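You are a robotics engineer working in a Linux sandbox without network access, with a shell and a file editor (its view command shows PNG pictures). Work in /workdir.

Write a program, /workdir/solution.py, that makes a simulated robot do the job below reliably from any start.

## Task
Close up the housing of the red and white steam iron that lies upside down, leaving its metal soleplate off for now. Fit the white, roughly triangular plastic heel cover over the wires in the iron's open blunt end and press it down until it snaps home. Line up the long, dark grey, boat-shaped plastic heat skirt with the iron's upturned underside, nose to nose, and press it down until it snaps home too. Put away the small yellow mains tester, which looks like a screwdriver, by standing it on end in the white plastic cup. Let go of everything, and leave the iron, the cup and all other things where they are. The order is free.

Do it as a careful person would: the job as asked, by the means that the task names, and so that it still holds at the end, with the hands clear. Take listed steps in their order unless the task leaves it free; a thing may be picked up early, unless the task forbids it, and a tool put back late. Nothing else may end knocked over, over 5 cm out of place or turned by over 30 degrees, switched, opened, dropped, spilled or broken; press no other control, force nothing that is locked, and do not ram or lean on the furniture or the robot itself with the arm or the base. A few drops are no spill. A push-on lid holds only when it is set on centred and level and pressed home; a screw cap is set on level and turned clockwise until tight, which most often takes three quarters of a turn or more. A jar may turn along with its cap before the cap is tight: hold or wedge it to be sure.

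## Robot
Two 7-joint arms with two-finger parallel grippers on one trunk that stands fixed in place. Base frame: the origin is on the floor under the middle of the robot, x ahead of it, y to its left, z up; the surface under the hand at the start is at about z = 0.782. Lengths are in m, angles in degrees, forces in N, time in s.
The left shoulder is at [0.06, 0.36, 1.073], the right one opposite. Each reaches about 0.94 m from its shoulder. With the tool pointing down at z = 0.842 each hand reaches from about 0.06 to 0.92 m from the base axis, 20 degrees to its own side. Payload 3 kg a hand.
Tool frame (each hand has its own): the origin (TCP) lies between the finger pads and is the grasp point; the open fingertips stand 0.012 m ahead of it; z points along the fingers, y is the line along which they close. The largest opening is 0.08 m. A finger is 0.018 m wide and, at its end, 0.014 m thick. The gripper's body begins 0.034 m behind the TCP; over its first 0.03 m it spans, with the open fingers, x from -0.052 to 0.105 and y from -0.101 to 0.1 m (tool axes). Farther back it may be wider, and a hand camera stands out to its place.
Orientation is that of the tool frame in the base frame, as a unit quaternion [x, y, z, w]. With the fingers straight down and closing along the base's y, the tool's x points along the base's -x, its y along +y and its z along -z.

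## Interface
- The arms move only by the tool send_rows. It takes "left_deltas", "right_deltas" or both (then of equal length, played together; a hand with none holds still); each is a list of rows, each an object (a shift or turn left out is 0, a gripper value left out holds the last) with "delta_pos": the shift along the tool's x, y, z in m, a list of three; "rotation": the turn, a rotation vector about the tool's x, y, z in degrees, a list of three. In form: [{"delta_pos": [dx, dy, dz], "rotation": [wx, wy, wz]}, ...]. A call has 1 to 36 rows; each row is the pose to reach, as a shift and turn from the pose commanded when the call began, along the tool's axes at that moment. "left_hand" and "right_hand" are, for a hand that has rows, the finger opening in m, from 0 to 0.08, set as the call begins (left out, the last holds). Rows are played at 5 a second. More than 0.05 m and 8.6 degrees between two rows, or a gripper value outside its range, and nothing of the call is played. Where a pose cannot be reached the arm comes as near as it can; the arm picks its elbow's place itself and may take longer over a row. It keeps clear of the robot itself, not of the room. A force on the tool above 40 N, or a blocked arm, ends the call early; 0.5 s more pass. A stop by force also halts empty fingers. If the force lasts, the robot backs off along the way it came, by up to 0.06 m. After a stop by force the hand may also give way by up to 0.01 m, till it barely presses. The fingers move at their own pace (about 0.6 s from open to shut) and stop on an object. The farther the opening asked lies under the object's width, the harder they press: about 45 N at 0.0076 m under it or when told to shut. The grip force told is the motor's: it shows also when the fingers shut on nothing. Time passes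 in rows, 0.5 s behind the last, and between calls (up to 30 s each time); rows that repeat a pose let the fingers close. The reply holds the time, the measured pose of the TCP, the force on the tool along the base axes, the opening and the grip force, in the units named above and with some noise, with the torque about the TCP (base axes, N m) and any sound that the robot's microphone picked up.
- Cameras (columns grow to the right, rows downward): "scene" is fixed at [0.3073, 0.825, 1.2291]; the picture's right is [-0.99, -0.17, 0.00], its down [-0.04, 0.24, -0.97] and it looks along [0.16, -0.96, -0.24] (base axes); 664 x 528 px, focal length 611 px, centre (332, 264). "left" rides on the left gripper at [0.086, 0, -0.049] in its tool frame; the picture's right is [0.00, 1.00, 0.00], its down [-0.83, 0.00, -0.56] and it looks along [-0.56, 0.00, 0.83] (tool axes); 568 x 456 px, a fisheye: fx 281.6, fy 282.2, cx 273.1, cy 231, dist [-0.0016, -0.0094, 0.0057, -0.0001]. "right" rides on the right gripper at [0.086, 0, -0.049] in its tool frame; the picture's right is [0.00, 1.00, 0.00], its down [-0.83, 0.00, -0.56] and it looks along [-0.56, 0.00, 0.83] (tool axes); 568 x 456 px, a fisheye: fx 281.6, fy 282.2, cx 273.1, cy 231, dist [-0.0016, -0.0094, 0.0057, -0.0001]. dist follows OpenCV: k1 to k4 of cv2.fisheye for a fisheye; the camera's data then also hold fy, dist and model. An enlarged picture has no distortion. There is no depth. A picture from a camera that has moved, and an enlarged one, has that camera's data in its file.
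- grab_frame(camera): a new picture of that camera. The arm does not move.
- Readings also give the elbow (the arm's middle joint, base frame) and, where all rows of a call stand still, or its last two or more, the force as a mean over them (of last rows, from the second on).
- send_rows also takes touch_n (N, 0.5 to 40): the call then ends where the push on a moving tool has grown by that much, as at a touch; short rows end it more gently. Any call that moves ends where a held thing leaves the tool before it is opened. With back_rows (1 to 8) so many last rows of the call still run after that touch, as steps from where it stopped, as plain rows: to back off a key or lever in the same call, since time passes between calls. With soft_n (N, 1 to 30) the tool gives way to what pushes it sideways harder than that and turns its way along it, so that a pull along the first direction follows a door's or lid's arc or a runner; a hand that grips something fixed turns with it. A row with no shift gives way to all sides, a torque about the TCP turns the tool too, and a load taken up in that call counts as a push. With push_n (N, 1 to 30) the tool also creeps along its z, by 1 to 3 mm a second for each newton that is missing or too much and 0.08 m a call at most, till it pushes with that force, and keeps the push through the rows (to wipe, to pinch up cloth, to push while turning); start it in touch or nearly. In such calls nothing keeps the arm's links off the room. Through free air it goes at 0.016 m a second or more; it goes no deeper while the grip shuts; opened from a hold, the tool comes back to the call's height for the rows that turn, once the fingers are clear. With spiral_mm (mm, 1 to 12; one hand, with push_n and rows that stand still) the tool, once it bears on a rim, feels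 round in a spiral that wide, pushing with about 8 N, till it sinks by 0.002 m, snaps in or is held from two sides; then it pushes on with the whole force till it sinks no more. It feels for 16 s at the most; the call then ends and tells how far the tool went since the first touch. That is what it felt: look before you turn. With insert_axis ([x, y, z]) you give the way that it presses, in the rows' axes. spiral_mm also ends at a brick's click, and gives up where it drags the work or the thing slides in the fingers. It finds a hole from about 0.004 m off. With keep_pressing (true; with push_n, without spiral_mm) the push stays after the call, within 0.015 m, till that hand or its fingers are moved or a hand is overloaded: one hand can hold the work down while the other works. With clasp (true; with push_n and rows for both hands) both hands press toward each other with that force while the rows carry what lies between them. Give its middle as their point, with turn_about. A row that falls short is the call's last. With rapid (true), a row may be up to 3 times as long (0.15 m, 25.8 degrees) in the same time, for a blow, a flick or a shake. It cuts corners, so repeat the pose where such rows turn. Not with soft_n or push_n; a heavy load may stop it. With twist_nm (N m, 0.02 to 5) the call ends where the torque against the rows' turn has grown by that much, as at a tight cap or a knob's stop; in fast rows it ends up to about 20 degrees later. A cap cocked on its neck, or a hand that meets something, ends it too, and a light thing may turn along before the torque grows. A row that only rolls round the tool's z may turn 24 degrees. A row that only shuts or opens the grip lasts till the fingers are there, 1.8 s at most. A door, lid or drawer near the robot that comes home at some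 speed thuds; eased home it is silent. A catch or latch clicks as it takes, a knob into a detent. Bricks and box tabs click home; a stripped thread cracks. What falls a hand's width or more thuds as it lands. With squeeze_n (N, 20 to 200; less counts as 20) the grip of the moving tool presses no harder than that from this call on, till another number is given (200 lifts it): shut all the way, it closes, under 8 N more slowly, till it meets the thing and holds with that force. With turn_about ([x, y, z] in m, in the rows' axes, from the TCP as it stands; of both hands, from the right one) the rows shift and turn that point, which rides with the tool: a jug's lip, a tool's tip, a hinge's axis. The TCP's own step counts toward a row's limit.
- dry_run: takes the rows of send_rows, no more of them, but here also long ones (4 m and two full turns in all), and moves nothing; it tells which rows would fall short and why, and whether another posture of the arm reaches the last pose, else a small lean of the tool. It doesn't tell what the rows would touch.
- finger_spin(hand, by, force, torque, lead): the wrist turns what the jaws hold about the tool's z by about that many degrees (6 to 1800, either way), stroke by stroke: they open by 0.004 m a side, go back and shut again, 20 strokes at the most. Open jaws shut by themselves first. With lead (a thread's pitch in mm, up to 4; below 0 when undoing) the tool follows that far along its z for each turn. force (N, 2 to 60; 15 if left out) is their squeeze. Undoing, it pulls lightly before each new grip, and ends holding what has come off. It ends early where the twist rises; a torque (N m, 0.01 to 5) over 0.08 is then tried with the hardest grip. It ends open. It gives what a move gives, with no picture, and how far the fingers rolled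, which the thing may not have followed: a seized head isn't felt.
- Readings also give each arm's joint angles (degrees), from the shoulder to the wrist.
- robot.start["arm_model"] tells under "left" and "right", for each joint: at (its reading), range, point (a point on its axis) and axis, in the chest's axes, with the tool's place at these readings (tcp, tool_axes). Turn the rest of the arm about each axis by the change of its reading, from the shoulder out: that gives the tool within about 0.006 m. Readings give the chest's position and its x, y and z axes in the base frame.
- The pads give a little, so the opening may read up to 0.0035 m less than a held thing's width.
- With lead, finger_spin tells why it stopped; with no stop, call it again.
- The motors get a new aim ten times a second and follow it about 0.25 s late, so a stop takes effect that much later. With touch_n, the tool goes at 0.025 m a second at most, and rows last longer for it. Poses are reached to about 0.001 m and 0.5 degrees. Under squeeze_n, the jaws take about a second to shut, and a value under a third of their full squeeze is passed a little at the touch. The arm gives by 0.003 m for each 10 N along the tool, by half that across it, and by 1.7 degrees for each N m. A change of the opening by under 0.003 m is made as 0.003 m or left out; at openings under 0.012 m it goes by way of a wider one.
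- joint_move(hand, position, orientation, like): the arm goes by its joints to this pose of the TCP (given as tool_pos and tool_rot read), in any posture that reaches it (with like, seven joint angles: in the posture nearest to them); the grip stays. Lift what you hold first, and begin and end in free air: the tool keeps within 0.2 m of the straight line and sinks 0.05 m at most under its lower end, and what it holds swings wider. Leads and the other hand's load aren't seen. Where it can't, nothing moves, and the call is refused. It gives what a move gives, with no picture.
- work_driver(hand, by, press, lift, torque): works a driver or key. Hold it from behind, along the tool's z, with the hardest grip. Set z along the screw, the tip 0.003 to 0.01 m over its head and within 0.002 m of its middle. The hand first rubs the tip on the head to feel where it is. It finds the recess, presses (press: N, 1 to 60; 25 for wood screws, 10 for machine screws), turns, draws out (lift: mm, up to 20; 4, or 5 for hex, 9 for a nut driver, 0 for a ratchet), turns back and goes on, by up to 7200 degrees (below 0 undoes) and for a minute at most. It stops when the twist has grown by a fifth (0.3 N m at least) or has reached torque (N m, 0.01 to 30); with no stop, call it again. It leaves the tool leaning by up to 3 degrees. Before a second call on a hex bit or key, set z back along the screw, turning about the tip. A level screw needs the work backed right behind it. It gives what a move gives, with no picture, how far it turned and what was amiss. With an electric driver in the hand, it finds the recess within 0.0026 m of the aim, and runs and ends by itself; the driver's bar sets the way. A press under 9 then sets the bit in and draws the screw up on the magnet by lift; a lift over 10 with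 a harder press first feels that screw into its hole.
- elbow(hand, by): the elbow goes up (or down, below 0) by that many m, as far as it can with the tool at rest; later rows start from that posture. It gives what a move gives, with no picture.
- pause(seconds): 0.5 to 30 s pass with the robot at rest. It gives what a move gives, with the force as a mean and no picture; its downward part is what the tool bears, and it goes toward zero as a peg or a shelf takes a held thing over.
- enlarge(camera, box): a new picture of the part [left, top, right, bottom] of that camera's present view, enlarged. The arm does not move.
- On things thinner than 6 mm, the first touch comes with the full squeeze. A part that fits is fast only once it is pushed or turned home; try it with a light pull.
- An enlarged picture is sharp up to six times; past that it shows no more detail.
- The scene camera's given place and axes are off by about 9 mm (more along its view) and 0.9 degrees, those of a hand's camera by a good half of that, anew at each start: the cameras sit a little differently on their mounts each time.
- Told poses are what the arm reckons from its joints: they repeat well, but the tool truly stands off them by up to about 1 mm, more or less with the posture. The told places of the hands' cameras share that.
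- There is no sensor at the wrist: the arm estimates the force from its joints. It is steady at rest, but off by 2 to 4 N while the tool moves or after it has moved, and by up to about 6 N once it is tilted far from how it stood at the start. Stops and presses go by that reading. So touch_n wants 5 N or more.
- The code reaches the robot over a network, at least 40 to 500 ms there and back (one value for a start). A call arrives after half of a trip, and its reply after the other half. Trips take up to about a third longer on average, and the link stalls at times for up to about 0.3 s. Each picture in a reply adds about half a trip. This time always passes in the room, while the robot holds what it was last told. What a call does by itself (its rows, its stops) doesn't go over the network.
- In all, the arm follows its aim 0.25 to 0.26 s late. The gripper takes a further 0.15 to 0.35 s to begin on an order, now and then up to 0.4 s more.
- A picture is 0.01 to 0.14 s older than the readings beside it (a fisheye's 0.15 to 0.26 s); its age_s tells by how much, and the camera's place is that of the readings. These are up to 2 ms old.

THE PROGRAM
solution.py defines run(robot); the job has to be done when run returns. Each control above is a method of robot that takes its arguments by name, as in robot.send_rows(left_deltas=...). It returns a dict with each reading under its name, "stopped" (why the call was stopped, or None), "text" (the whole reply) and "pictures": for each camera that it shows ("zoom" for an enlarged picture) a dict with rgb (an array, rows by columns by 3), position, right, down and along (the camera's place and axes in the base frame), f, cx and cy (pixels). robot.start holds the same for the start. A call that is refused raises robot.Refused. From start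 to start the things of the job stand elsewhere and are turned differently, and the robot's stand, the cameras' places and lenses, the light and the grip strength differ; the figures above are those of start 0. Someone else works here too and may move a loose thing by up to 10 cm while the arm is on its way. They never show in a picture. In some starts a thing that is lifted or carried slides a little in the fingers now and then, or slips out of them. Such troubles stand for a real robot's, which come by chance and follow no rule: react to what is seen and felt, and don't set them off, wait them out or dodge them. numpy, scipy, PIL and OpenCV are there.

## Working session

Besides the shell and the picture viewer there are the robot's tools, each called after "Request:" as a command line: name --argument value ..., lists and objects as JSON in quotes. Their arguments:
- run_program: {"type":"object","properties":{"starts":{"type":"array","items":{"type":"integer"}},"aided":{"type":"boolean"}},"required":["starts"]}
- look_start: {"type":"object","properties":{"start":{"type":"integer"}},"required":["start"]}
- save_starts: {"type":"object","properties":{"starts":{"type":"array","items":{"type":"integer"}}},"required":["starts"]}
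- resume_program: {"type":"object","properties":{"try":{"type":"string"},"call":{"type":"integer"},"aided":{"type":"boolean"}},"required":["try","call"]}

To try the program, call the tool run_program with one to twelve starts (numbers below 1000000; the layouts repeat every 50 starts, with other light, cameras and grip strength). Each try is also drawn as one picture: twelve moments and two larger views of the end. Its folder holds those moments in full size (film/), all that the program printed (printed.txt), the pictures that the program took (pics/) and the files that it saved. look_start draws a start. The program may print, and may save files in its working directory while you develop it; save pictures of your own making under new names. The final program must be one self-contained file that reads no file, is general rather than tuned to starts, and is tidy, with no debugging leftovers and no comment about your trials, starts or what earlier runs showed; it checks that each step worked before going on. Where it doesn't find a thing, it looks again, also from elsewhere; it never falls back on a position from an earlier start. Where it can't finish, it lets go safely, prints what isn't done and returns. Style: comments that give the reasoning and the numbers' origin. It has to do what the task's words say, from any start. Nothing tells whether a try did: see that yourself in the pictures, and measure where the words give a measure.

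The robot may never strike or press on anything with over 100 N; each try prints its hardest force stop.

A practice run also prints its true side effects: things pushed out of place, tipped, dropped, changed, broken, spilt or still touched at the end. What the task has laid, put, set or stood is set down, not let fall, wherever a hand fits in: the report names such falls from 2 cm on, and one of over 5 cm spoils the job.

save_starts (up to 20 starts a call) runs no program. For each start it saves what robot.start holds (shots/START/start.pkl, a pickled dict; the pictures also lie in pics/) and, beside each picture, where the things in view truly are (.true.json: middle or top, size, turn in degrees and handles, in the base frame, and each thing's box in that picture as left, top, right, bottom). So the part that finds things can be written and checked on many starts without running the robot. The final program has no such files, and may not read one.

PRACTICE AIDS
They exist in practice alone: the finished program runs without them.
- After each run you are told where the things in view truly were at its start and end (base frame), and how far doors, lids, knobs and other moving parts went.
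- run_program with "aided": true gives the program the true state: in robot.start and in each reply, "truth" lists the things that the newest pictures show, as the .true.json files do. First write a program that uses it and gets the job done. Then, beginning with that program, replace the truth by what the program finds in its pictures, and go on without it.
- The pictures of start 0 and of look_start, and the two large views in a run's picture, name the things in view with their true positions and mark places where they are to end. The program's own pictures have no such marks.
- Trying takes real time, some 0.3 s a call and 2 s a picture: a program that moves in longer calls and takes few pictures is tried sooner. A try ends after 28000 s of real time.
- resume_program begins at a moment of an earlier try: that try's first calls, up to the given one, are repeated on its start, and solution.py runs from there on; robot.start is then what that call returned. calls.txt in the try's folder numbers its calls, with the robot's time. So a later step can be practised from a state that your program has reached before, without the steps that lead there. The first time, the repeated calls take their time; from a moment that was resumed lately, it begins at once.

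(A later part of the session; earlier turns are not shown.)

Request:
run_program --starts '[139,140,141,142,143,144,145,146,147,148,149,150]'

```text
start 139: the program ran to its end; ended at 301 s after 137 calls; force stops 0; side effects: none; picture: runs/088_start139/film.png
truly, at the start (base frame, m): steam iron housing middle [0.901, -0.066, 0.867], turned 66.0 degrees; yellow mains tester middle [0.486, -0.13, 0.788], turned -90.0 degrees; plastic cup middle [0.299, -0.055, 0.83], turned 23.0 degrees; bit case lid middle [0.779, 0.1, 0.819], turned to -0.0 degrees (shut 0.0, open 165.0); black rag middle [0.676, -0.425, 0.799], its own corners [[0.662, -0.26, 0.785], [0.586, -0.575, 0.785], [0.706, -0.574, 0.785], [0.779, -0.282, 0.809]], 56% lying open; screwdriver bit case middle [0.776, 0.108, 0.81], turned -63.0 degrees; red steam seal middle [0.733, 0.062, 0.809], turned -90.0 degrees; large fibre router front antenna middle [0.814, 0.371, 0.838], turned to 4.4 degrees (shut 4.0, open 95.0); iron heel cover middle [0.541, 0.099, 0.789], turned -56.0 degrees; large fibre router middle [0.885, 0.296, 0.831], turned -40.0 degrees; iron heat skirt middle [0.882, -0.034, 0.941], turned 57.0 degrees; steel spring clip middle [0.793, -0.41, 0.808], turned -148.0 degrees; steel terminal screw middle [0.767, -0.193, 0.823], turned to 0.0 degrees (shut 0.0, open 1080.0); white fan capacitor middle [0.809, -0.454, 0.818], turned -36.0 degrees; pliers handle middle [0.822, -0.364, 0.812], turned to 0.0 degrees (shut 0.0, open 32.0); iron soleplate middle [0.713, -0.135, 0.815], turned 147.0 degrees
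truly, at the end (base frame, m): steam iron housing middle [0.902, -0.064, 0.867], turned 66.0 degrees; yellow mains tester middle [0.312, -0.044, 0.848], turned 59.0 degrees; plastic cup middle [0.299, -0.055, 0.83], turned 23.0 degrees; black rag middle [0.676, -0.425, 0.799], its own corners [[0.662, -0.26, 0.785], [0.586, -0.575, 0.785], [0.706, -0.574, 0.785], [0.779, -0.282, 0.809]], 56% lying open; fan motor shaft middle [0.789, -0.644, 0.913], turned to -0.0 degrees (shut 0.0, open 360.0); large fibre router front antenna middle [0.814, 0.371, 0.838], turned to 4.4 degrees (shut 4.0, open 95.0); white fan capacitor middle [0.809, -0.454, 0.818], turned -36.0 degrees; steel spring clip middle [0.793, -0.41, 0.808], turned -148.0 degrees; small screw middle [0.776, -0.327, 0.809], turned -140.0 degrees; pliers handle middle [0.822, -0.364, 0.812], turned to 0.0 degrees (shut 0.0, open 32.0); small screw middle [0.831, -0.456, 0.809], turned -5.0 degrees; small screw middle [0.829, -0.475, 0.809], turned -175.0 degrees; red pliers middle [0.837, -0.376, 0.813], turned 38.0 degrees; iron heel cover middle [0.836, -0.195, 0.869], turned 66.0 degrees; small screw middle [0.838, -0.464, 0.809], turned -170.0 degrees
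truly, parts that move: bit case lid turns from 0 (shut) to 165 (open) degrees: -0 at the start, -0 to -0 on the way, -0 at the end; large fibre router front antenna turns from 4 (shut) to 95 (open) degrees: 4.4 at the start, 4.4 to 4.4 on the way, 4.4 at the end; steel terminal screw turns from 0 (shut) to 1080 (open) degrees: 0 at the start, 0 to 0 on the way, 0 at the end; pliers handle turns from 0 (shut) to 32 (open) degrees: 0 at the start, 0 to 0 on the way, 0 at the end; large fibre router back antenna turns from 18 (shut) to 95 (open) degrees: 17.7 at the start, 17.7 to 17.7 on the way, 17.7 at the end; fan motor shaft turns from 0 (shut) to 360 (open) degrees: -0 at the start, -0 to -0 on the way, -0 at the end; skirt's neutral contact slides from 0 (shut) to 2 (open) mm: -0 at the start, -0 to -0 on the way, -0 at the end; skirt's live contact slides from 0 (shut) to 2 (open) mm: -0 at the start, -0 to -0 on the way, -0 at the end
The mains tester is in place.
The heat skirt is in place.
The heel cover is in place.

start 140: the program ran to its end; ended at 297 s after 138 calls; force stops 0; side effects: none; picture: runs/088_start140/film.png
truly, at the start (base frame, m): steam iron housing middle [0.901, -0.016, 0.867], turned 66.0 degrees; yellow mains tester middle [0.486, -0.08, 0.788], turned -90.0 degrees; plastic cup middle [0.312, 0.018, 0.83], turned -170.0 degrees; iron heel cover middle [0.541, 0.149, 0.789], turned -56.0 degrees; red steam seal middle [0.733, 0.112, 0.809], turned -90.0 degrees; iron soleplate middle [0.713, -0.085, 0.815], turned 147.0 degrees; bit case lid middle [0.779, 0.15, 0.819], turned to -0.0 degrees (shut 0.0, open 165.0); screwdriver bit case middle [0.776, 0.158, 0.81], turned -63.0 degrees; black rag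 middle [0.676, -0.375, 0.799], its own corners [[0.662, -0.21, 0.785], [0.586, -0.525, 0.785], [0.706, -0.524, 0.785], [0.779, -0.232, 0.809]], 56% lying open
truly, at the end (base frame, m): steam iron housing middle [0.902, -0.015, 0.867], turned 66.0 degrees; yellow mains tester middle [0.325, 0.03, 0.848], turned 60.0 degrees; plastic cup middle [0.312, 0.018, 0.83], turned -170.0 degrees; black rag middle [0.676, -0.375, 0.799], its own corners [[0.662, -0.21, 0.785], [0.586, -0.525, 0.785], [0.706, -0.524, 0.785], [0.779, -0.232, 0.809]], 56% lying open; fan motor shaft middle [0.789, -0.594, 0.913], turned to -0.0 degrees (shut 0.0, open 360.0); large fibre router front antenna middle [0.814, 0.421, 0.838], turned to 4.4 degrees (shut 4.0, open 95.0); white fan capacitor middle [0.809, -0.405, 0.818], turned -36.0 degrees; steel spring clip middle [0.793, -0.36, 0.808], turned -148.0 degrees; small screw middle [0.776, -0.277, 0.809], turned -140.0 degrees; small screw middle [0.829, -0.425, 0.809], turned -175.0 degrees; ceiling fan motor middle [0.789, -0.594, 0.823], turned -90.0 degrees; small screw middle [0.831, -0.406, 0.809], turned -5.0 degrees; small screw middle [0.838, -0.414, 0.809], turned -170.0 degrees; pliers handle middle [0.822, -0.315, 0.812], turned to 0.0 degrees (shut 0.0, open 32.0); fan canopy middle [0.877, -0.401, 0.841], turned -162.0 degrees
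truly, parts that move: bit case lid turns from 0 (shut) to 165 (open) degrees: -0 at the start, -0 to -0 on the way, -0 at the end; fan motor shaft turns from 0 (shut) to 360 (open) degrees: -0 at the start, -0 to -0 on the way, -0 at the end; pliers handle turns from 0 (shut) to 32 (open) degrees: 0 at the start, 0 to 0 on the way, 0 at the end; skirt's neutral contact slides from 0 (shut) to 2 (open) mm: -0 at the start, -0 to -0 on the way, -0 at the end; skirt's live contact slides from 0 (shut) to 2 (open) mm: -0 at the start, -0 to -0 on the way, -0 at the end; brass terminal screw turns from 0 (shut) to 1080 (open) degrees: 360 at the start, 360 to 360 on the way, 360 at the end; steel terminal screw turns from 0 (shut) to 1080 (open) degrees: 0 at the start, 0 to 0 on the way, 0 at the end; large fibre router front antenna turns from 4 (shut) to 95 (open) degrees: 4.4 at the start, 4.4 to 4.4 on the way, 4.4 at the end
The mains tester is in place.
The heat skirt is in place.
The heel cover is in place.

start 141: the program ran to its end; ended at 288 s after 136 calls; force stops 0; side effects: none; picture: runs/088_start141/film.png
truly, at the start (base frame, m): steam iron housing middle [0.901, -0.116, 0.867], turned 66.0 degrees; yellow mains tester middle [0.486, -0.18, 0.788], turned -90.0 degrees; plastic cup middle [0.335, -0.043, 0.83], turned 69.0 degrees; iron heel cover middle [0.541, 0.049, 0.789], turned -56.0 degrees; red steam seal middle [0.733, 0.012, 0.809], turned -90.0 degrees; bit case lid middle [0.779, 0.05, 0.819], turned to -0.0 degrees (shut 0.0, open 165.0); screwdriver bit case middle [0.776, 0.058, 0.81], turned -63.0 degrees; large fibre router front antenna middle [0.814, 0.321, 0.838], turned to 4.4 degrees (shut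 4.0, open 95.0)
truly, at the end (base frame, m): steam iron housing middle [0.902, -0.115, 0.867], turned 65.0 degrees; yellow mains tester middle [0.348, -0.031, 0.848], turned 60.0 degrees; plastic cup middle [0.335, -0.043, 0.83], turned 69.0 degrees; black rag middle [0.676, -0.475, 0.799], its own corners [[0.662, -0.31, 0.785], [0.586, -0.625, 0.785], [0.706, -0.624, 0.785], [0.779, -0.332, 0.809]], 56% lying open; small screw middle [0.776, -0.377, 0.809], turned -140.0 degrees; large fibre router front antenna middle [0.814, 0.321, 0.838], turned to 4.4 degrees (shut 4.0, open 95.0); steel spring clip middle [0.793, -0.46, 0.808], turned -148.0 degrees; iron heel cover middle [0.835, -0.245, 0.869], turned 65.0 degrees; white fan capacitor middle [0.809, -0.504, 0.818], turned -36.0 degrees; steel terminal screw middle [0.767, -0.243, 0.823], turned to 0.0 degrees (shut 0.0, open 1080.0); pliers handle middle [0.822, -0.414, 0.812], turned to 0.0 degrees (shut 0.0, open 32.0); fan motor shaft middle [0.789, -0.694, 0.913], turned to -0.0 degrees (shut 0.0, open 360.0); red pliers middle [0.837, -0.426, 0.813], turned 38.0 degrees; iron soleplate middle [0.713, -0.185, 0.815], turned 147.0 degrees; skirt's neutral contact middle [0.848, -0.168, 0.933], slid to -0.0 (shut 0.0, open 0.002)
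truly, parts that move: bit case lid turns from 0 (shut) to 165 (open) degrees: -0 at the start, -0 to -0 on the way, -0 at the end; large fibre router front antenna turns from 4 (shut) to 95 (open) degrees: 4.4 at the start, 4.4 to 4.4 on the way, 4.4 at the end; pliers handle turns from 0 (shut) to 32 (open) degrees: 0 at the start, 0 to 0 on the way, 0 at the end; fan motor shaft turns from 0 (shut) to 360 (open) degrees: -0 at the start, -0 to -0 on the way, -0 at the end; large fibre router back antenna turns from 18 (shut) to 95 (open) degrees: 17.7 at the start, 17.7 to 17.7 on the way, 17.7 at the end; skirt's neutral contact slides from 0 (shut) to 2 (open) mm: -0 at the start, -0 to -0 on the way, -0 at the end; skirt's live contact slides from 0 (shut) to 2 (open) mm: -0 at the start, -0 to -0 on the way, -0 at the end; brass terminal screw turns from 0 (shut) to 1080 (open) degrees: 360 at the start, 360 to 360 on the way, 360 at the end
The mains tester is in place.
The heat skirt is in place.
The heel cover is in place.

start 142: the program ran to its end; ended at 344 s after 139 calls; force stops 0; side effects: none; picture: runs/088_start142/film.png
truly, at the start (base frame, m): steam iron housing middle [0.901, -0.066, 0.867], turned 66.0 degrees; yellow mains tester middle [0.486, -0.13, 0.788], turned -90.0 degrees; plastic cup middle [0.272, -0.051, 0.83], turned 106.0 degrees; iron heel cover middle [0.541, 0.099, 0.789], turned -56.0 degrees; red steam seal middle [0.733, 0.062, 0.809], turned -90.0 degrees; black rag middle [0.676, -0.425, 0.799], its own corners [[0.662, -0.26, 0.785], [0.586, -0.575, 0.785], [0.706, -0.574, 0.785], [0.779, -0.282, 0.809]], 56% lying open; bit case lid middle [0.779, 0.1, 0.819], turned to -0.0 degrees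 (shut 0.0, open 165.0); iron soleplate middle [0.713, -0.135, 0.815], turned 147.0 degrees; screwdriver bit case middle [0.776, 0.108, 0.81], turned -63.0 degrees
truly, at the end (base frame, m): steam iron housing middle [0.902, -0.065, 0.867], turned 66.0 degrees; yellow mains tester middle [0.286, -0.041, 0.848], turned 60.0 degrees; plastic cup middle [0.272, -0.051, 0.83], turned 106.0 degrees; black rag middle [0.676, -0.425, 0.799], its own corners [[0.662, -0.26, 0.785], [0.586, -0.575, 0.785], [0.706, -0.574, 0.785], [0.779, -0.282, 0.809]], 56% lying open; fan motor shaft middle [0.789, -0.644, 0.913], turned to -0.0 degrees (shut 0.0, open 360.0); large fibre router front antenna middle [0.814, 0.371, 0.838], turned to 4.4 degrees (shut 4.0, open 95.0); white fan capacitor middle [0.809, -0.454, 0.818], turned -36.0 degrees; steel spring clip middle [0.793, -0.41, 0.808], turned -148.0 degrees; small screw middle [0.776, -0.327, 0.809], turned -140.0 degrees; pliers handle middle [0.822, -0.364, 0.812], turned to 0.0 degrees (shut 0.0, open 32.0); red pliers middle [0.837, -0.376, 0.813], turned 38.0 degrees; iron heel cover middle [0.835, -0.196, 0.869], turned 66.0 degrees; small screw middle [0.838, -0.464, 0.809], turned -170.0 degrees
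truly, parts that move: bit case lid turns from 0 (shut) to 165 (open) degrees: -0 at the start, -0 to -0 on the way, -0 at the end; fan motor shaft turns from 0 (shut) to 360 (open) degrees: -0 at the start, -0 to -0 on the way, -0 at the end; pliers handle turns from 0 (shut) to 32 (open) degrees: 0 at the start, 0 to 0 on the way, 0 at the end; large fibre router front antenna turns from 4 (shut) to 95 (open) degrees: 4.4 at the start, 4.4 to 4.4 on the way, 4.4 at the end; large fibre router back antenna turns from 18 (shut) to 95 (open) degrees: 17.7 at the start, 17.7 to 17.7 on the way, 17.7 at the end; skirt's neutral contact slides from 0 (shut) to 2 (open) mm: -0 at the start, -0 to -0 on the way, -0 at the end; skirt's live contact slides from 0 (shut) to 2 (open) mm: -0 at the start, -0 to -0 on the way, -0 at the end; brass terminal screw turns from 0 (shut) to 1080 (open) degrees: 360 at the start, 360 to 360 on the way, 360 at the end
The mains tester is in place.
The heat skirt is in place.
The heel cover is in place.

start 143: the program ran to its end; ended at 763 s after 312 calls; force stops 0; side effects: none; picture: runs/088_start143/film.png
truly, at the start (base frame, m): steam iron housing middle [0.901, -0.016, 0.867], turned 66.0 degrees; yellow mains tester middle [0.486, -0.08, 0.788], turned -90.0 degrees; plastic cup middle [0.341, -0.058, 0.83], turned -125.0 degrees; black rag middle [0.676, -0.375, 0.799], its own corners [[0.662, -0.21, 0.785], [0.586, -0.525, 0.785], [0.706, -0.524, 0.785], [0.779, -0.232, 0.809]], 56% lying open; iron heel cover middle [0.541, 0.149, 0.789], turned -56.0 degrees; steel spring clip middle [0.793, -0.36, 0.808], turned -148.0 degrees; white fan capacitor middle [0.809, -0.405, 0.818], turned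 -36.0 degrees; pliers handle middle [0.822, -0.315, 0.812], turned to 0.0 degrees (shut 0.0, open 32.0); fan motor shaft middle [0.789, -0.594, 0.913], turned to -0.0 degrees (shut 0.0, open 360.0); red pliers middle [0.837, -0.327, 0.813], turned 38.0 degrees; fan canopy middle [0.877, -0.401, 0.841], turned -162.0 degrees; red steam seal middle [0.733, 0.112, 0.809], turned -90.0 degrees; bit case lid middle [0.779, 0.15, 0.819], turned to -0.0 degrees (shut 0.0, open 165.0); iron soleplate middle [0.713, -0.085, 0.815], turned 147.0 degrees; screwdriver bit case middle [0.776, 0.158, 0.81], turned -63.0 degrees; large fibre router front antenna middle [0.814, 0.421, 0.838], turned to 4.4 degrees (shut 4.0, open 95.0)
truly, at the end (base frame, m): steam iron housing middle [0.902, -0.016, 0.867], turned 66.0 degrees; yellow mains tester middle [0.355, -0.048, 0.848], turned 60.0 degrees; plastic cup middle [0.341, -0.058, 0.83], turned -125.0 degrees; black rag middle [0.676, -0.375, 0.799], its own corners [[0.662, -0.21, 0.785], [0.586, -0.525, 0.785], [0.706, -0.524, 0.785], [0.779, -0.232, 0.809]], 56% lying open; fan motor shaft middle [0.789, -0.594, 0.913], turned to -0.0 degrees (shut 0.0, open 360.0); large fibre router front antenna middle [0.814, 0.421, 0.838], turned to 4.4 degrees (shut 4.0, open 95.0); white fan capacitor middle [0.809, -0.405, 0.818], turned -36.0 degrees; steel spring clip middle [0.793, -0.36, 0.808], turned -148.0 degrees; small screw middle [0.776, -0.277, 0.809], turned -140.0 degrees; ceiling fan motor middle [0.789, -0.594, 0.823], turned -90.0 degrees; pliers handle middle [0.822, -0.315, 0.812], turned to 0.0 degrees (shut 0.0, open 32.0); small screw middle [0.838, -0.414, 0.809], turned -170.0 degrees; fan canopy middle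 [0.877, -0.401, 0.841], turned -162.0 degrees; red pliers middle [0.837, -0.327, 0.813], turned 38.0 degrees
truly, parts that move: pliers handle turns from 0 (shut) to 32 (open) degrees: 0 at the start, 0 to 0 on the way, 0 at the end; fan motor shaft turns from 0 (shut) to 360 (open) degrees: -0 at the start, -0 to -0 on the way, -0 at the end; bit case lid turns from 0 (shut) to 165 (open) degrees: -0 at the start, -0 to -0 on the way, -0 at the end; large fibre router front antenna turns from 4 (shut) to 95 (open) degrees: 4.4 at the start, 4.4 to 4.4 on the way, 4.4 at the end; skirt's neutral contact slides from 0 (shut) to 2 (open) mm: -0 at the start, -0 to -0 on the way, -0 at the end; skirt's live contact slides from 0 (shut) to 2 (open) mm: -0 at the start, -0 to -0 on the way, -0 at the end; brass terminal screw turns from 0 (shut) to 1080 (open) degrees: 360 at the start, 360 to 360 on the way, 360 at the end; steel terminal screw turns from 0 (shut) to 1080 (open) degrees: 0 at the start, 0 to 0 on the way, 0 at the end
The mains tester is in place.
The heat skirt is in place.
Setback: the heel cover slipped out of the right hand.
Setback: no hand can get at the heel cover.
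Setback: no hand can get at the heel cover.
Setback: no hand can get at the heel cover.
Setback: no hand can get at the heel cover.
Setback: no hand can get at the heel cover.
Setback: no hand can get at the heel cover.
Setback: no hand can get at the heel cover.
Setback: no hand can get at the heel cover.
Setback: no hand can get at the heel cover.
Setback: no hand can get at the heel cover.
Setback: no hand can get at the heel cover.
Setback: no hand can get at the heel cover.
Setback: no hand can get at the heel cover.
Setback: no hand can get at the heel cover.
Setback: no hand can get at the heel cover.
Setback: no hand can get at the heel cover.
Setback: no hand can get at the heel cover.
Setback: no hand can get at the heel cover.
Setback: no hand can get at the heel cover.
NOT DONE: the heel cover is not in place.

start 144: the program ran to its end; ended at 344 s after 140 calls; force stops 0; side effects: none; picture: runs/088_start144/film.png
truly, at the start (base frame, m): steam iron housing middle [0.901, -0.016, 0.867], turned 66.0 degrees; yellow mains tester middle [0.486, -0.08, 0.788], turned -90.0 degrees; plastic cup middle [0.299, -0.049, 0.83], turned -18.0 degrees; bit case lid middle [0.779, 0.15, 0.819], turned to -0.0 degrees (shut 0.0, open 165.0); large fibre router front antenna middle [0.814, 0.421, 0.838], turned to 4.4 degrees (shut 4.0, open 95.0); screwdriver bit case middle [0.776, 0.158, 0.81], turned -63.0 degrees; red steam seal middle [0.733, 0.112, 0.809], turned -90.0 degrees; iron heel cover middle [0.541, 0.149, 0.789], turned -56.0 degrees; large fibre router middle [0.885, 0.346, 0.831], turned -40.0 degrees; black rag middle [0.676, -0.375, 0.799], its own corners [[0.662, -0.21, 0.785], [0.586, -0.525, 0.785],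 [0.706, -0.524, 0.785], [0.779, -0.232, 0.809]], 56% lying open; iron heat skirt middle [0.882, 0.016, 0.941], turned 57.0 degrees; power adapter box middle [0.88, 0.352, 0.797], turned -40.0 degrees; skirt screw middle [0.902, 0.191, 0.81], turned 165.0 degrees; steel spring clip middle [0.793, -0.36, 0.808], turned -148.0 degrees; large fibre router back antenna middle [0.974, 0.18, 0.87], turned to 17.7 degrees (shut 18.0, open 95.0); iron soleplate middle [0.713, -0.085, 0.815], turned 147.0 degrees
truly, at the end (base frame, m): steam iron housing middle [0.902, -0.014, 0.867], turned 66.0 degrees; yellow mains tester middle [0.313, -0.038, 0.848], turned 60.0 degrees; plastic cup middle [0.299, -0.049, 0.83], turned -18.0 degrees; black rag middle [0.676, -0.375, 0.799], its own corners [[0.662, -0.21, 0.785], [0.586, -0.525, 0.785], [0.706, -0.524, 0.785], [0.779, -0.232, 0.809]], 56% lying open; fan motor shaft middle [0.789, -0.594, 0.913], turned to -0.0 degrees (shut 0.0, open 360.0); large fibre router front antenna middle [0.814, 0.421, 0.838], turned to 4.4 degrees (shut 4.0, open 95.0); white fan capacitor middle [0.809, -0.404, 0.818], turned -36.0 degrees; steel spring clip middle [0.793, -0.36, 0.808], turned -148.0 degrees; small screw middle [0.776, -0.277, 0.809], turned -140.0 degrees; ceiling fan motor middle [0.789, -0.594, 0.823], turned -90.0 degrees; pliers handle middle [0.822, -0.314, 0.812], turned to 0.0 degrees (shut 0.0, open 32.0); small screw middle [0.838, -0.414, 0.809], turned -170.0 degrees; fan canopy middle [0.877, -0.401, 0.841], turned -162.0 degrees
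truly, parts that move: bit case lid turns from 0 (shut) to 165 (open) degrees: -0 at the start, -0 to -0 on the way, -0 at the end; large fibre router front antenna turns from 4 (shut) to 95 (open) degrees: 4.4 at the start, 4.4 to 4.4 on the way, 4.4 at the end; large fibre router back antenna turns from 18 (shut) to 95 (open) degrees: 17.7 at the start, 17.7 to 17.7 on the way, 17.7 at the end; fan motor shaft turns from 0 (shut) to 360 (open) degrees: -0 at the start, -0 to -0 on the way, -0 at the end; pliers handle turns from 0 (shut) to 32 (open) degrees: 0 at the start, 0 to 0 on the way, 0 at the end; skirt's neutral contact slides from 0 (shut) to 2 (open) mm: -0 at the start, -0 to -0 on the way, -0 at the end; skirt's live contact slides from 0 (shut) to 2 (open) mm: -0 at the start, -0 to -0 on the way, -0 at the end; brass terminal screw turns from 0 (shut) to 1080 (open) degrees: 360 at the start, 360 to 360 on the way, 360 at the end
The mains tester is in place.
The heat skirt is in place.
The heel cover is in place.

start 145: the program ran to its end; ended at 296 s after 139 calls; force stops 0; side effects: none; picture: runs/088_start145/film.png
truly, at the start (base frame, m): steam iron housing middle [0.951, -0.116, 0.867], turned 66.0 degrees; yellow mains tester middle [0.536, -0.18, 0.788], turned -90.0 degrees; plastic cup middle [0.328, -0.147, 0.83], turned -23.0 degrees; iron heel cover middle [0.591, 0.049, 0.789], turned -56.0 degrees; bit case lid middle [0.829, 0.05, 0.819], turned to -0.0 degrees (shut 0.0, open 165.0); red steam seal middle [0.783, 0.012, 0.809], turned -90.0 degrees; large fibre router front antenna middle [0.864, 0.321, 0.838], turned to 4.4 degrees (shut 4.0, open 95.0); screwdriver bit case middle [0.826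, 0.058, 0.81], turned -63.0 degrees; iron soleplate middle [0.763, -0.185, 0.815], turned 147.0 degrees; black rag middle [0.726, -0.475, 0.799], its own corners [[0.712, -0.31, 0.785], [0.636, -0.625, 0.785], [0.756, -0.624, 0.785], [0.829, -0.332, 0.809]], 56% lying open; large fibre router middle [0.935, 0.246, 0.831], turned -40.0 degrees
truly, at the end (base frame, m): steam iron housing middle [0.951, -0.115, 0.867], turned 66.0 degrees; yellow mains tester middle [0.342, -0.137, 0.848], turned 61.0 degrees; plastic cup middle [0.328, -0.147, 0.83], turned -23.0 degrees; black rag middle [0.726, -0.475, 0.799], its own corners [[0.712, -0.31, 0.785], [0.636, -0.625, 0.785], [0.756, -0.624, 0.785], [0.829, -0.332, 0.809]], 56% lying open; small screw middle [0.826, -0.377, 0.809], turned -140.0 degrees
truly, parts that move: bit case lid turns from 0 (shut) to 165 (open) degrees: -0 at the start, -0 to -0 on the way, -0 at the end; large fibre router front antenna turns from 4 (shut) to 95 (open) degrees: 4.4 at the start, 4.4 to 4.4 on the way, 4.4 at the end; large fibre router back antenna turns from 18 (shut) to 95 (open) degrees: 17.7 at the start, 17.7 to 17.7 on the way, 17.7 at the end; skirt's neutral contact slides from 0 (shut) to 2 (open) mm: -0 at the start, -0 to -0 on the way, -0 at the end; skirt's live contact slides from 0 (shut) to 2 (open) mm: -0 at the start, -0 to -0 on the way, -0 at the end; brass terminal screw turns from 0 (shut) to 1080 (open) degrees: 360 at the start, 360 to 360 on the way, 360 at the end; steel terminal screw turns from 0 (shut) to 1080 (open) degrees: 0 at the start, 0 to 0 on the way, 0 at the end; large fibre router power button slides from 0 (shut) to 2 (open) mm: -0 at the start, -0 to -0 on the way, -0 at the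 end
The mains tester is in place.
The heat skirt is in place.
The heel cover is in place.

start 146: the program ran to its end; ended at 279 s after 137 calls; force stops 0; side effects: none; picture: runs/088_start146/film.png
truly, at the start (base frame, m): steam iron housing middle [0.901, -0.066, 0.867], turned 66.0 degrees; yellow mains tester middle [0.486, -0.13, 0.788], turned -90.0 degrees; plastic cup middle [0.321, -0.088, 0.83], turned 5.0 degrees; iron heel cover middle [0.541, 0.099, 0.789], turned -56.0 degrees; large fibre router front antenna middle [0.814, 0.371, 0.838], turned to 4.4 degrees (shut 4.0, open 95.0); bit case lid middle [0.779, 0.1, 0.819], turned to -0.0 degrees (shut 0.0, open 165.0); red steam seal middle [0.733, 0.062, 0.809], turned -90.0 degrees; screwdriver bit case middle [0.776, 0.108, 0.81], turned -63.0 degrees; large fibre router middle [0.885, 0.296, 0.831], turned -40.0 degrees
truly, at the end (base frame, m): steam iron housing middle [0.903, -0.065, 0.867], turned 65.0 degrees; yellow mains tester middle [0.334, -0.076, 0.848], turned 60.0 degrees; plastic cup middle [0.321, -0.088, 0.83], turned 5.0 degrees; black rag middle [0.676, -0.425, 0.799], its own corners [[0.662, -0.26, 0.785], [0.586, -0.575, 0.785], [0.706, -0.574, 0.785], [0.779, -0.282, 0.809]], 56% lying open; fan motor shaft middle [0.789, -0.644, 0.913], turned to -0.0 degrees (shut 0.0, open 360.0); large fibre router front antenna middle [0.814, 0.371, 0.838], turned to 4.4 degrees (shut 4.0, open 95.0); white fan capacitor middle [0.809, -0.455, 0.818], turned -36.0 degrees; steel spring clip middle [0.793, -0.41, 0.808], turned -148.0 degrees; small screw middle [0.776, -0.327, 0.809], turned -140.0 degrees; pliers handle middle [0.822, -0.365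, 0.812], turned to 0.0 degrees (shut 0.0, open 32.0); red pliers middle [0.837, -0.377, 0.813], turned 38.0 degrees; iron heel cover middle [0.836, -0.195, 0.869], turned 65.0 degrees; small screw middle [0.838, -0.464, 0.809], turned -170.0 degrees
truly, parts that move: large fibre router front antenna turns from 4 (shut) to 95 (open) degrees: 4.4 at the start, 4.4 to 4.4 on the way, 4.4 at the end; bit case lid turns from 0 (shut) to 165 (open) degrees: -0 at the start, -0 to -0 on the way, -0 at the end; fan motor shaft turns from 0 (shut) to 360 (open) degrees: -0 at the start, -0 to -0 on the way, -0 at the end; pliers handle turns from 0 (shut) to 32 (open) degrees: 0 at the start, 0 to 0 on the way, 0 at the end; large fibre router back antenna turns from 18 (shut) to 95 (open) degrees: 17.7 at the start, 17.7 to 17.7 on the way, 17.7 at the end; skirt's neutral contact slides from 0 (shut) to 2 (open) mm: -0 at the start, -0 to -0 on the way, -0 at the end; skirt's live contact slides from 0 (shut) to 2 (open) mm: -0 at the start, -0 to -0 on the way, -0 at the end; brass terminal screw turns from 0 (shut) to 1080 (open) degrees: 360 at the start, 360 to 360 on the way, 360 at the end
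The mains tester is in place.
The heat skirt is in place.
The heel cover is in place.

start 147: the program ran to its end; ended at 296 s after 142 calls; force stops 0; side effects: none; picture: runs/088_start147/film.png
truly, at the start (base frame, m): steam iron housing middle [0.901, -0.066, 0.867], turned 66.0 degrees; yellow mains tester middle [0.486, -0.13, 0.788], turned -90.0 degrees; plastic cup middle [0.348, -0.086, 0.83], turned -113.0 degrees; iron heel cover middle [0.541, 0.099, 0.789], turned -56.0 degrees; red steam seal middle [0.733, 0.062, 0.809], turned -90.0 degrees; black rag middle [0.676, -0.425, 0.799], its own corners [[0.662, -0.26, 0.785], [0.586, -0.575, 0.785], [0.706, -0.574, 0.785], [0.779, -0.282, 0.809]], 56% lying open; bit case lid middle [0.779, 0.1, 0.819], turned to -0.0 degrees (shut 0.0, open 165.0); screwdriver bit case middle [0.776, 0.108, 0.81], turned -63.0 degrees; small screw middle [0.776, -0.327, 0.809], turned -140.0 degrees; steel spring clip middle [0.793, -0.41, 0.808], turned -148.0 degrees; white fan capacitor middle [0.809, -0.454, 0.818], turned -36.0 degrees; large fibre router front antenna middle [0.814, 0.371, 0.838], turned to 4.4 degrees (shut 4.0, open 95.0); pliers handle middle [0.822, -0.364, 0.812], turned to 0.0 degrees (shut 0.0, open 32.0); fan motor shaft middle [0.789, -0.644, 0.913], turned to -0.0 degrees (shut 0.0, open 360.0); red pliers middle [0.837, -0.376, 0.813], turned 38.0 degrees; iron soleplate middle [0.713, -0.135, 0.815], turned 147.0 degrees
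truly, at the end (base frame, m): steam iron housing middle [0.901, -0.065, 0.867], turned 65.0 degrees; yellow mains tester middle [0.362, -0.074, 0.848], turned 60.0 degrees; plastic cup middle [0.348, -0.086, 0.83], turned -113.0 degrees; black rag middle [0.676, -0.425, 0.799], its own corners [[0.662, -0.26, 0.785], [0.586, -0.575, 0.785], [0.706, -0.574, 0.785], [0.779, -0.282, 0.809]], 56% lying open; fan motor shaft middle [0.789, -0.644, 0.913], turned to -0.0 degrees (shut 0.0, open 360.0); large fibre router front antenna middle [0.814, 0.371, 0.838], turned to 4.4 degrees (shut 4.0, open 95.0); white fan capacitor middle [0.809, -0.454, 0.818], turned -36.0 degrees; steel spring clip middle [0.793, -0.41, 0.808], turned -148.0 degrees; small screw middle [0.776, -0.327, 0.809], turned -140.0 degrees; pliers handle middle [0.822, -0.364, 0.812], turned to 0.0 degrees (shut 0.0, open 32.0); red pliers middle [0.837, -0.376, 0.813], turned 38.0 degrees; iron heel cover middle [0.833, -0.194, 0.869], turned 65.0 degrees; small screw middle [0.838, -0.464, 0.809], turned -170.0 degrees
truly, parts that move: bit case lid turns from 0 (shut) to 165 (open) degrees: -0 at the start, -0 to -0 on the way, -0 at the end; large fibre router front antenna turns from 4 (shut) to 95 (open) degrees: 4.4 at the start, 4.4 to 4.4 on the way, 4.4 at the end; pliers handle turns from 0 (shut) to 32 (open) degrees: 0 at the start, 0 to 0 on the way, 0 at the end; fan motor shaft turns from 0 (shut) to 360 (open) degrees: -0 at the start, -0 to -0 on the way, -0 at the end; brass terminal screw turns from 0 (shut) to 1080 (open) degrees: 360 at the start, 360 to 360 on the way, 360 at the end; skirt's neutral contact slides from 0 (shut) to 2 (open) mm: -0 at the start, -0 to -0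 on the way, -0 at the end; skirt's live contact slides from 0 (shut) to 2 (open) mm: -0 at the start, -0 to -0 on the way, -0 at the end; steel terminal screw turns from 0 (shut) to 1080 (open) degrees: 0 at the start, 0 to 0 on the way, 0 at the end
The mains tester is in place.
The heat skirt is in place.
The heel cover is in place.

start 148: the program ran to its end; ended at 371 s after 162 calls; force stops 0; side effects: none; picture: runs/088_start148/film.png
truly, at the start (base frame, m): steam iron housing middle [0.951, -0.066, 0.867], turned 66.0 degrees; yellow mains tester middle [0.536, -0.13, 0.788], turned -90.0 degrees; plastic cup middle [0.349, -0.002, 0.83], turned -52.0 degrees; iron heel cover middle [0.591, 0.099, 0.789], turned -56.0 degrees; black rag middle [0.726, -0.425, 0.799], its own corners [[0.712, -0.26, 0.785], [0.636, -0.575, 0.785], [0.756, -0.574, 0.785], [0.829, -0.282, 0.809]], 56% lying open; steel spring clip middle [0.843, -0.41, 0.808], turned -148.0 degrees; white fan capacitor middle [0.859, -0.455, 0.818], turned -36.0 degrees; iron soleplate middle [0.763, -0.135, 0.815], turned 147.0 degrees; pliers handle middle [0.872, -0.365, 0.812], turned to 0.0 degrees (shut 0.0, open 32.0)
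truly, at the end (base frame, m): steam iron housing middle [0.953, -0.064, 0.867], turned 66.0 degrees; yellow mains tester middle [0.362, 0.011, 0.848], turned 60.0 degrees; plastic cup middle [0.349, -0.002, 0.83], turned -52.0 degrees; black rag middle [0.726, -0.425, 0.799], its own corners [[0.712, -0.26, 0.785], [0.636, -0.575, 0.785], [0.756, -0.574, 0.785], [0.829, -0.282, 0.809]], 56% lying open; fan motor shaft middle [0.839, -0.644, 0.913], turned to -0.0 degrees (shut 0.0, open 360.0); large fibre router front antenna middle [0.864, 0.371, 0.838], turned to 4.4 degrees (shut 4.0, open 95.0); small screw middle [0.826, -0.327, 0.809], turned -140.0 degrees
truly, parts that move: pliers handle turns from 0 (shut) to 32 (open) degrees: 0 at the start, 0 to 0 on the way, 0 at the end; fan motor shaft turns from 0 (shut) to 360 (open) degrees: -0 at the start, -0 to -0 on the way, -0 at the end; bit case lid turns from 0 (shut) to 165 (open) degrees: -0 at the start, -0 to -0 on the way, -0 at the end; large fibre router front antenna turns from 4 (shut) to 95 (open) degrees: 4.4 at the start, 4.4 to 4.4 on the way, 4.4 at the end; skirt's neutral contact slides from 0 (shut) to 2 (open) mm: -0 at the start, -0 to -0 on the way, -0 at the end; skirt's live contact slides from 0 (shut) to 2 (open) mm: -0 at the start, -0 to -0 on the way, -0 at the end; brass terminal screw turns from 0 (shut) to 1080 (open) degrees: 360 at the start, 360 to 360 on the way, 360 at the end; steel terminal screw turns from 0 (shut) to 1080 (open) degrees: 0 at the start, 0 to 0 on the way, 0 at the end
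Setback: the mains tester slipped out of the right hand.
The mains tester is in place.
The heat skirt is in place.
The heel cover is in place.

start 149: the program ran to its end; ended at 296 s after 143 calls; force stops 0; side effects: none; picture: runs/088_start149/film.png
truly, at the start (base frame, m): steam iron housing middle [0.951, -0.066, 0.867], turned 66.0 degrees; yellow mains tester middle [0.536, -0.13, 0.788], turned -90.0 degrees; plastic cup middle [0.42, 0.011, 0.83], turned -61.0 degrees; iron heel cover middle [0.591, 0.099, 0.789], turned -56.0 degrees; large fibre router front antenna middle [0.864, 0.371, 0.838], turned to 4.4 degrees (shut 4.0, open 95.0); bit case lid middle [0.829, 0.1, 0.819], turned to -0.0 degrees (shut 0.0, open 165.0); red steam seal middle [0.783, 0.062, 0.809], turned -90.0 degrees; screwdriver bit case middle [0.826, 0.108, 0.81], turned -63.0 degrees; black rag middle [0.726, -0.425, 0.799], its own corners [[0.712, -0.26, 0.785], [0.636, -0.575, 0.785], [0.756, -0.574, 0.785], [0.829, -0.282, 0.809]], 56% lying open; iron soleplate middle [0.763, -0.135, 0.815], turned 147.0 degrees; large fibre router middle [0.935, 0.296, 0.831], turned -40.0 degrees
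truly, at the end (base frame, m): steam iron housing middle [0.952, -0.065, 0.867], turned 65.0 degrees; yellow mains tester middle [0.434, 0.023, 0.848], turned 60.0 degrees; plastic cup middle [0.42, 0.011, 0.83], turned -61.0 degrees; black rag middle [0.726, -0.425, 0.799], its own corners [[0.712, -0.26, 0.785], [0.636, -0.575, 0.785], [0.756, -0.574, 0.785], [0.829, -0.282, 0.809]], 56% lying open; fan motor shaft middle [0.839, -0.644, 0.913], turned to -0.0 degrees (shut 0.0, open 360.0); large fibre router front antenna middle [0.864, 0.371, 0.838], turned to 4.4 degrees (shut 4.0, open 95.0); small screw middle [0.826, -0.327, 0.809], turned -140.0 degrees
truly, parts that move: large fibre router front antenna turns from 4 (shut) to 95 (open) degrees: 4.4 at the start, 4.4 to 4.4 on the way, 4.4 at the end; bit case lid turns from 0 (shut) to 165 (open) degrees: -0 at the start, -0 to -0 on the way, -0 at the end; fan motor shaft turns from 0 (shut) to 360 (open) degrees: -0 at the start, -0 to -0 on the way, -0 at the end; skirt's neutral contact slides from 0 (shut) to 2 (open) mm: -0 at the start, -0 to -0 on the way, -0 at the end; skirt's live contact slides from 0 (shut) to 2 (open) mm: -0 at the start, -0 to -0 on the way, -0 at the end; brass terminal screw turns from 0 (shut) to 1080 (open) degrees: 360 at the start, 360 to 360 on the way, 360 at the end; steel terminal screw turns from 0 (shut) to 1080 (open) degrees: 0 at the start, 0 to 0 on the way, 0 at the end; large fibre router back antenna turns from 18 (shut) to 95 (open) degrees: 17.7 at the start, 17.7 to 17.7 on the way, 17.7 at the end
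The mains tester is in place.
The heat skirt is in place.
The heel cover is in place.

start 150: the program ran to its end; ended at 384 s after 183 calls; force stops 0; side effects: none; picture: runs/088_start150/film.png
truly, at the start (base frame, m): steam iron housing middle [0.901, -0.066, 0.867], turned 66.0 degrees; yellow mains tester middle [0.486, -0.13, 0.788], turned -90.0 degrees; plastic cup middle [0.363, 0.019, 0.83], turned 134.0 degrees; iron heel cover middle [0.541, 0.099, 0.789], turned -56.0 degrees; red steam seal middle [0.733, 0.062, 0.809], turned -90.0 degrees; bit case lid middle [0.779, 0.1, 0.819], turned to -0.0 degrees (shut 0.0, open 165.0); iron soleplate middle [0.713, -0.135, 0.815], turned 147.0 degrees; screwdriver bit case middle [0.776, 0.108, 0.81], turned -63.0 degrees; steel terminal screw middle [0.767, -0.193, 0.823], turned to 0.0 degrees (shut 0.0, open 1080.0); brass terminal screw middle [0.789, -0.16, 0.823], turned to 360.0 degrees (shut 0.0, open 1080.0)
truly, at the end (base frame, m): steam iron housing middle [0.902, -0.065, 0.867], turned 66.0 degrees; yellow mains tester middle [0.377, 0.03, 0.848], turned 60.0 degrees; plastic cup middle [0.363, 0.019, 0.83], turned 134.0 degrees; black rag middle [0.676, -0.425, 0.799], its own corners [[0.662, -0.26, 0.785], [0.586, -0.575, 0.785], [0.706, -0.574, 0.785], [0.779, -0.282, 0.809]], 56% lying open; fan motor shaft middle [0.789, -0.644, 0.913], turned to -0.0 degrees (shut 0.0, open 360.0); large fibre router front antenna middle [0.814, 0.371, 0.838], turned to 4.4 degrees (shut 4.0, open 95.0); white fan capacitor middle [0.809, -0.455, 0.818], turned -36.0 degrees; steel spring clip middle [0.793, -0.41, 0.808], turned -148.0 degrees; small screw middle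 [0.776, -0.327, 0.809], turned -140.0 degrees; pliers handle middle [0.822, -0.365, 0.812], turned to 0.0 degrees (shut 0.0, open 32.0); red pliers middle [0.837, -0.377, 0.813], turned 38.0 degrees; iron heel cover middle [0.836, -0.196, 0.869], turned 66.0 degrees; small screw middle [0.838, -0.464, 0.809], turned -170.0 degrees
truly, parts that move: bit case lid turns from 0 (shut) to 165 (open) degrees: -0 at the start, -0 to -0 on the way, -0 at the end; steel terminal screw turns from 0 (shut) to 1080 (open) degrees: 0 at the start, 0 to 0 on the way, 0 at the end; brass terminal screw turns from 0 (shut) to 1080 (open) degrees: 360 at the start, 360 to 360 on the way, 360 at the end; fan motor shaft turns from 0 (shut) to 360 (open) degrees: -0 at the start, -0 to -0 on the way, -0 at the end; pliers handle turns from 0 (shut) to 32 (open) degrees: 0 at the start, 0 to 0 on the way, 0 at the end; large fibre router front antenna turns from 4 (shut) to 95 (open) degrees: 4.4 at the start, 4.4 to 4.4 on the way, 4.4 at the end; skirt's neutral contact slides from 0 (shut) to 2 (open) mm: -0 at the start, -0 to -0 on the way, -0 at the end; skirt's live contact slides from 0 (shut) to 2 (open) mm: -0 at the start, -0 to -0 on the way, -0 at the end
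Setback: the mains tester slipped out of the right hand.
The mains tester is in place.
The heat skirt is in place.
The heel cover is in place.
```

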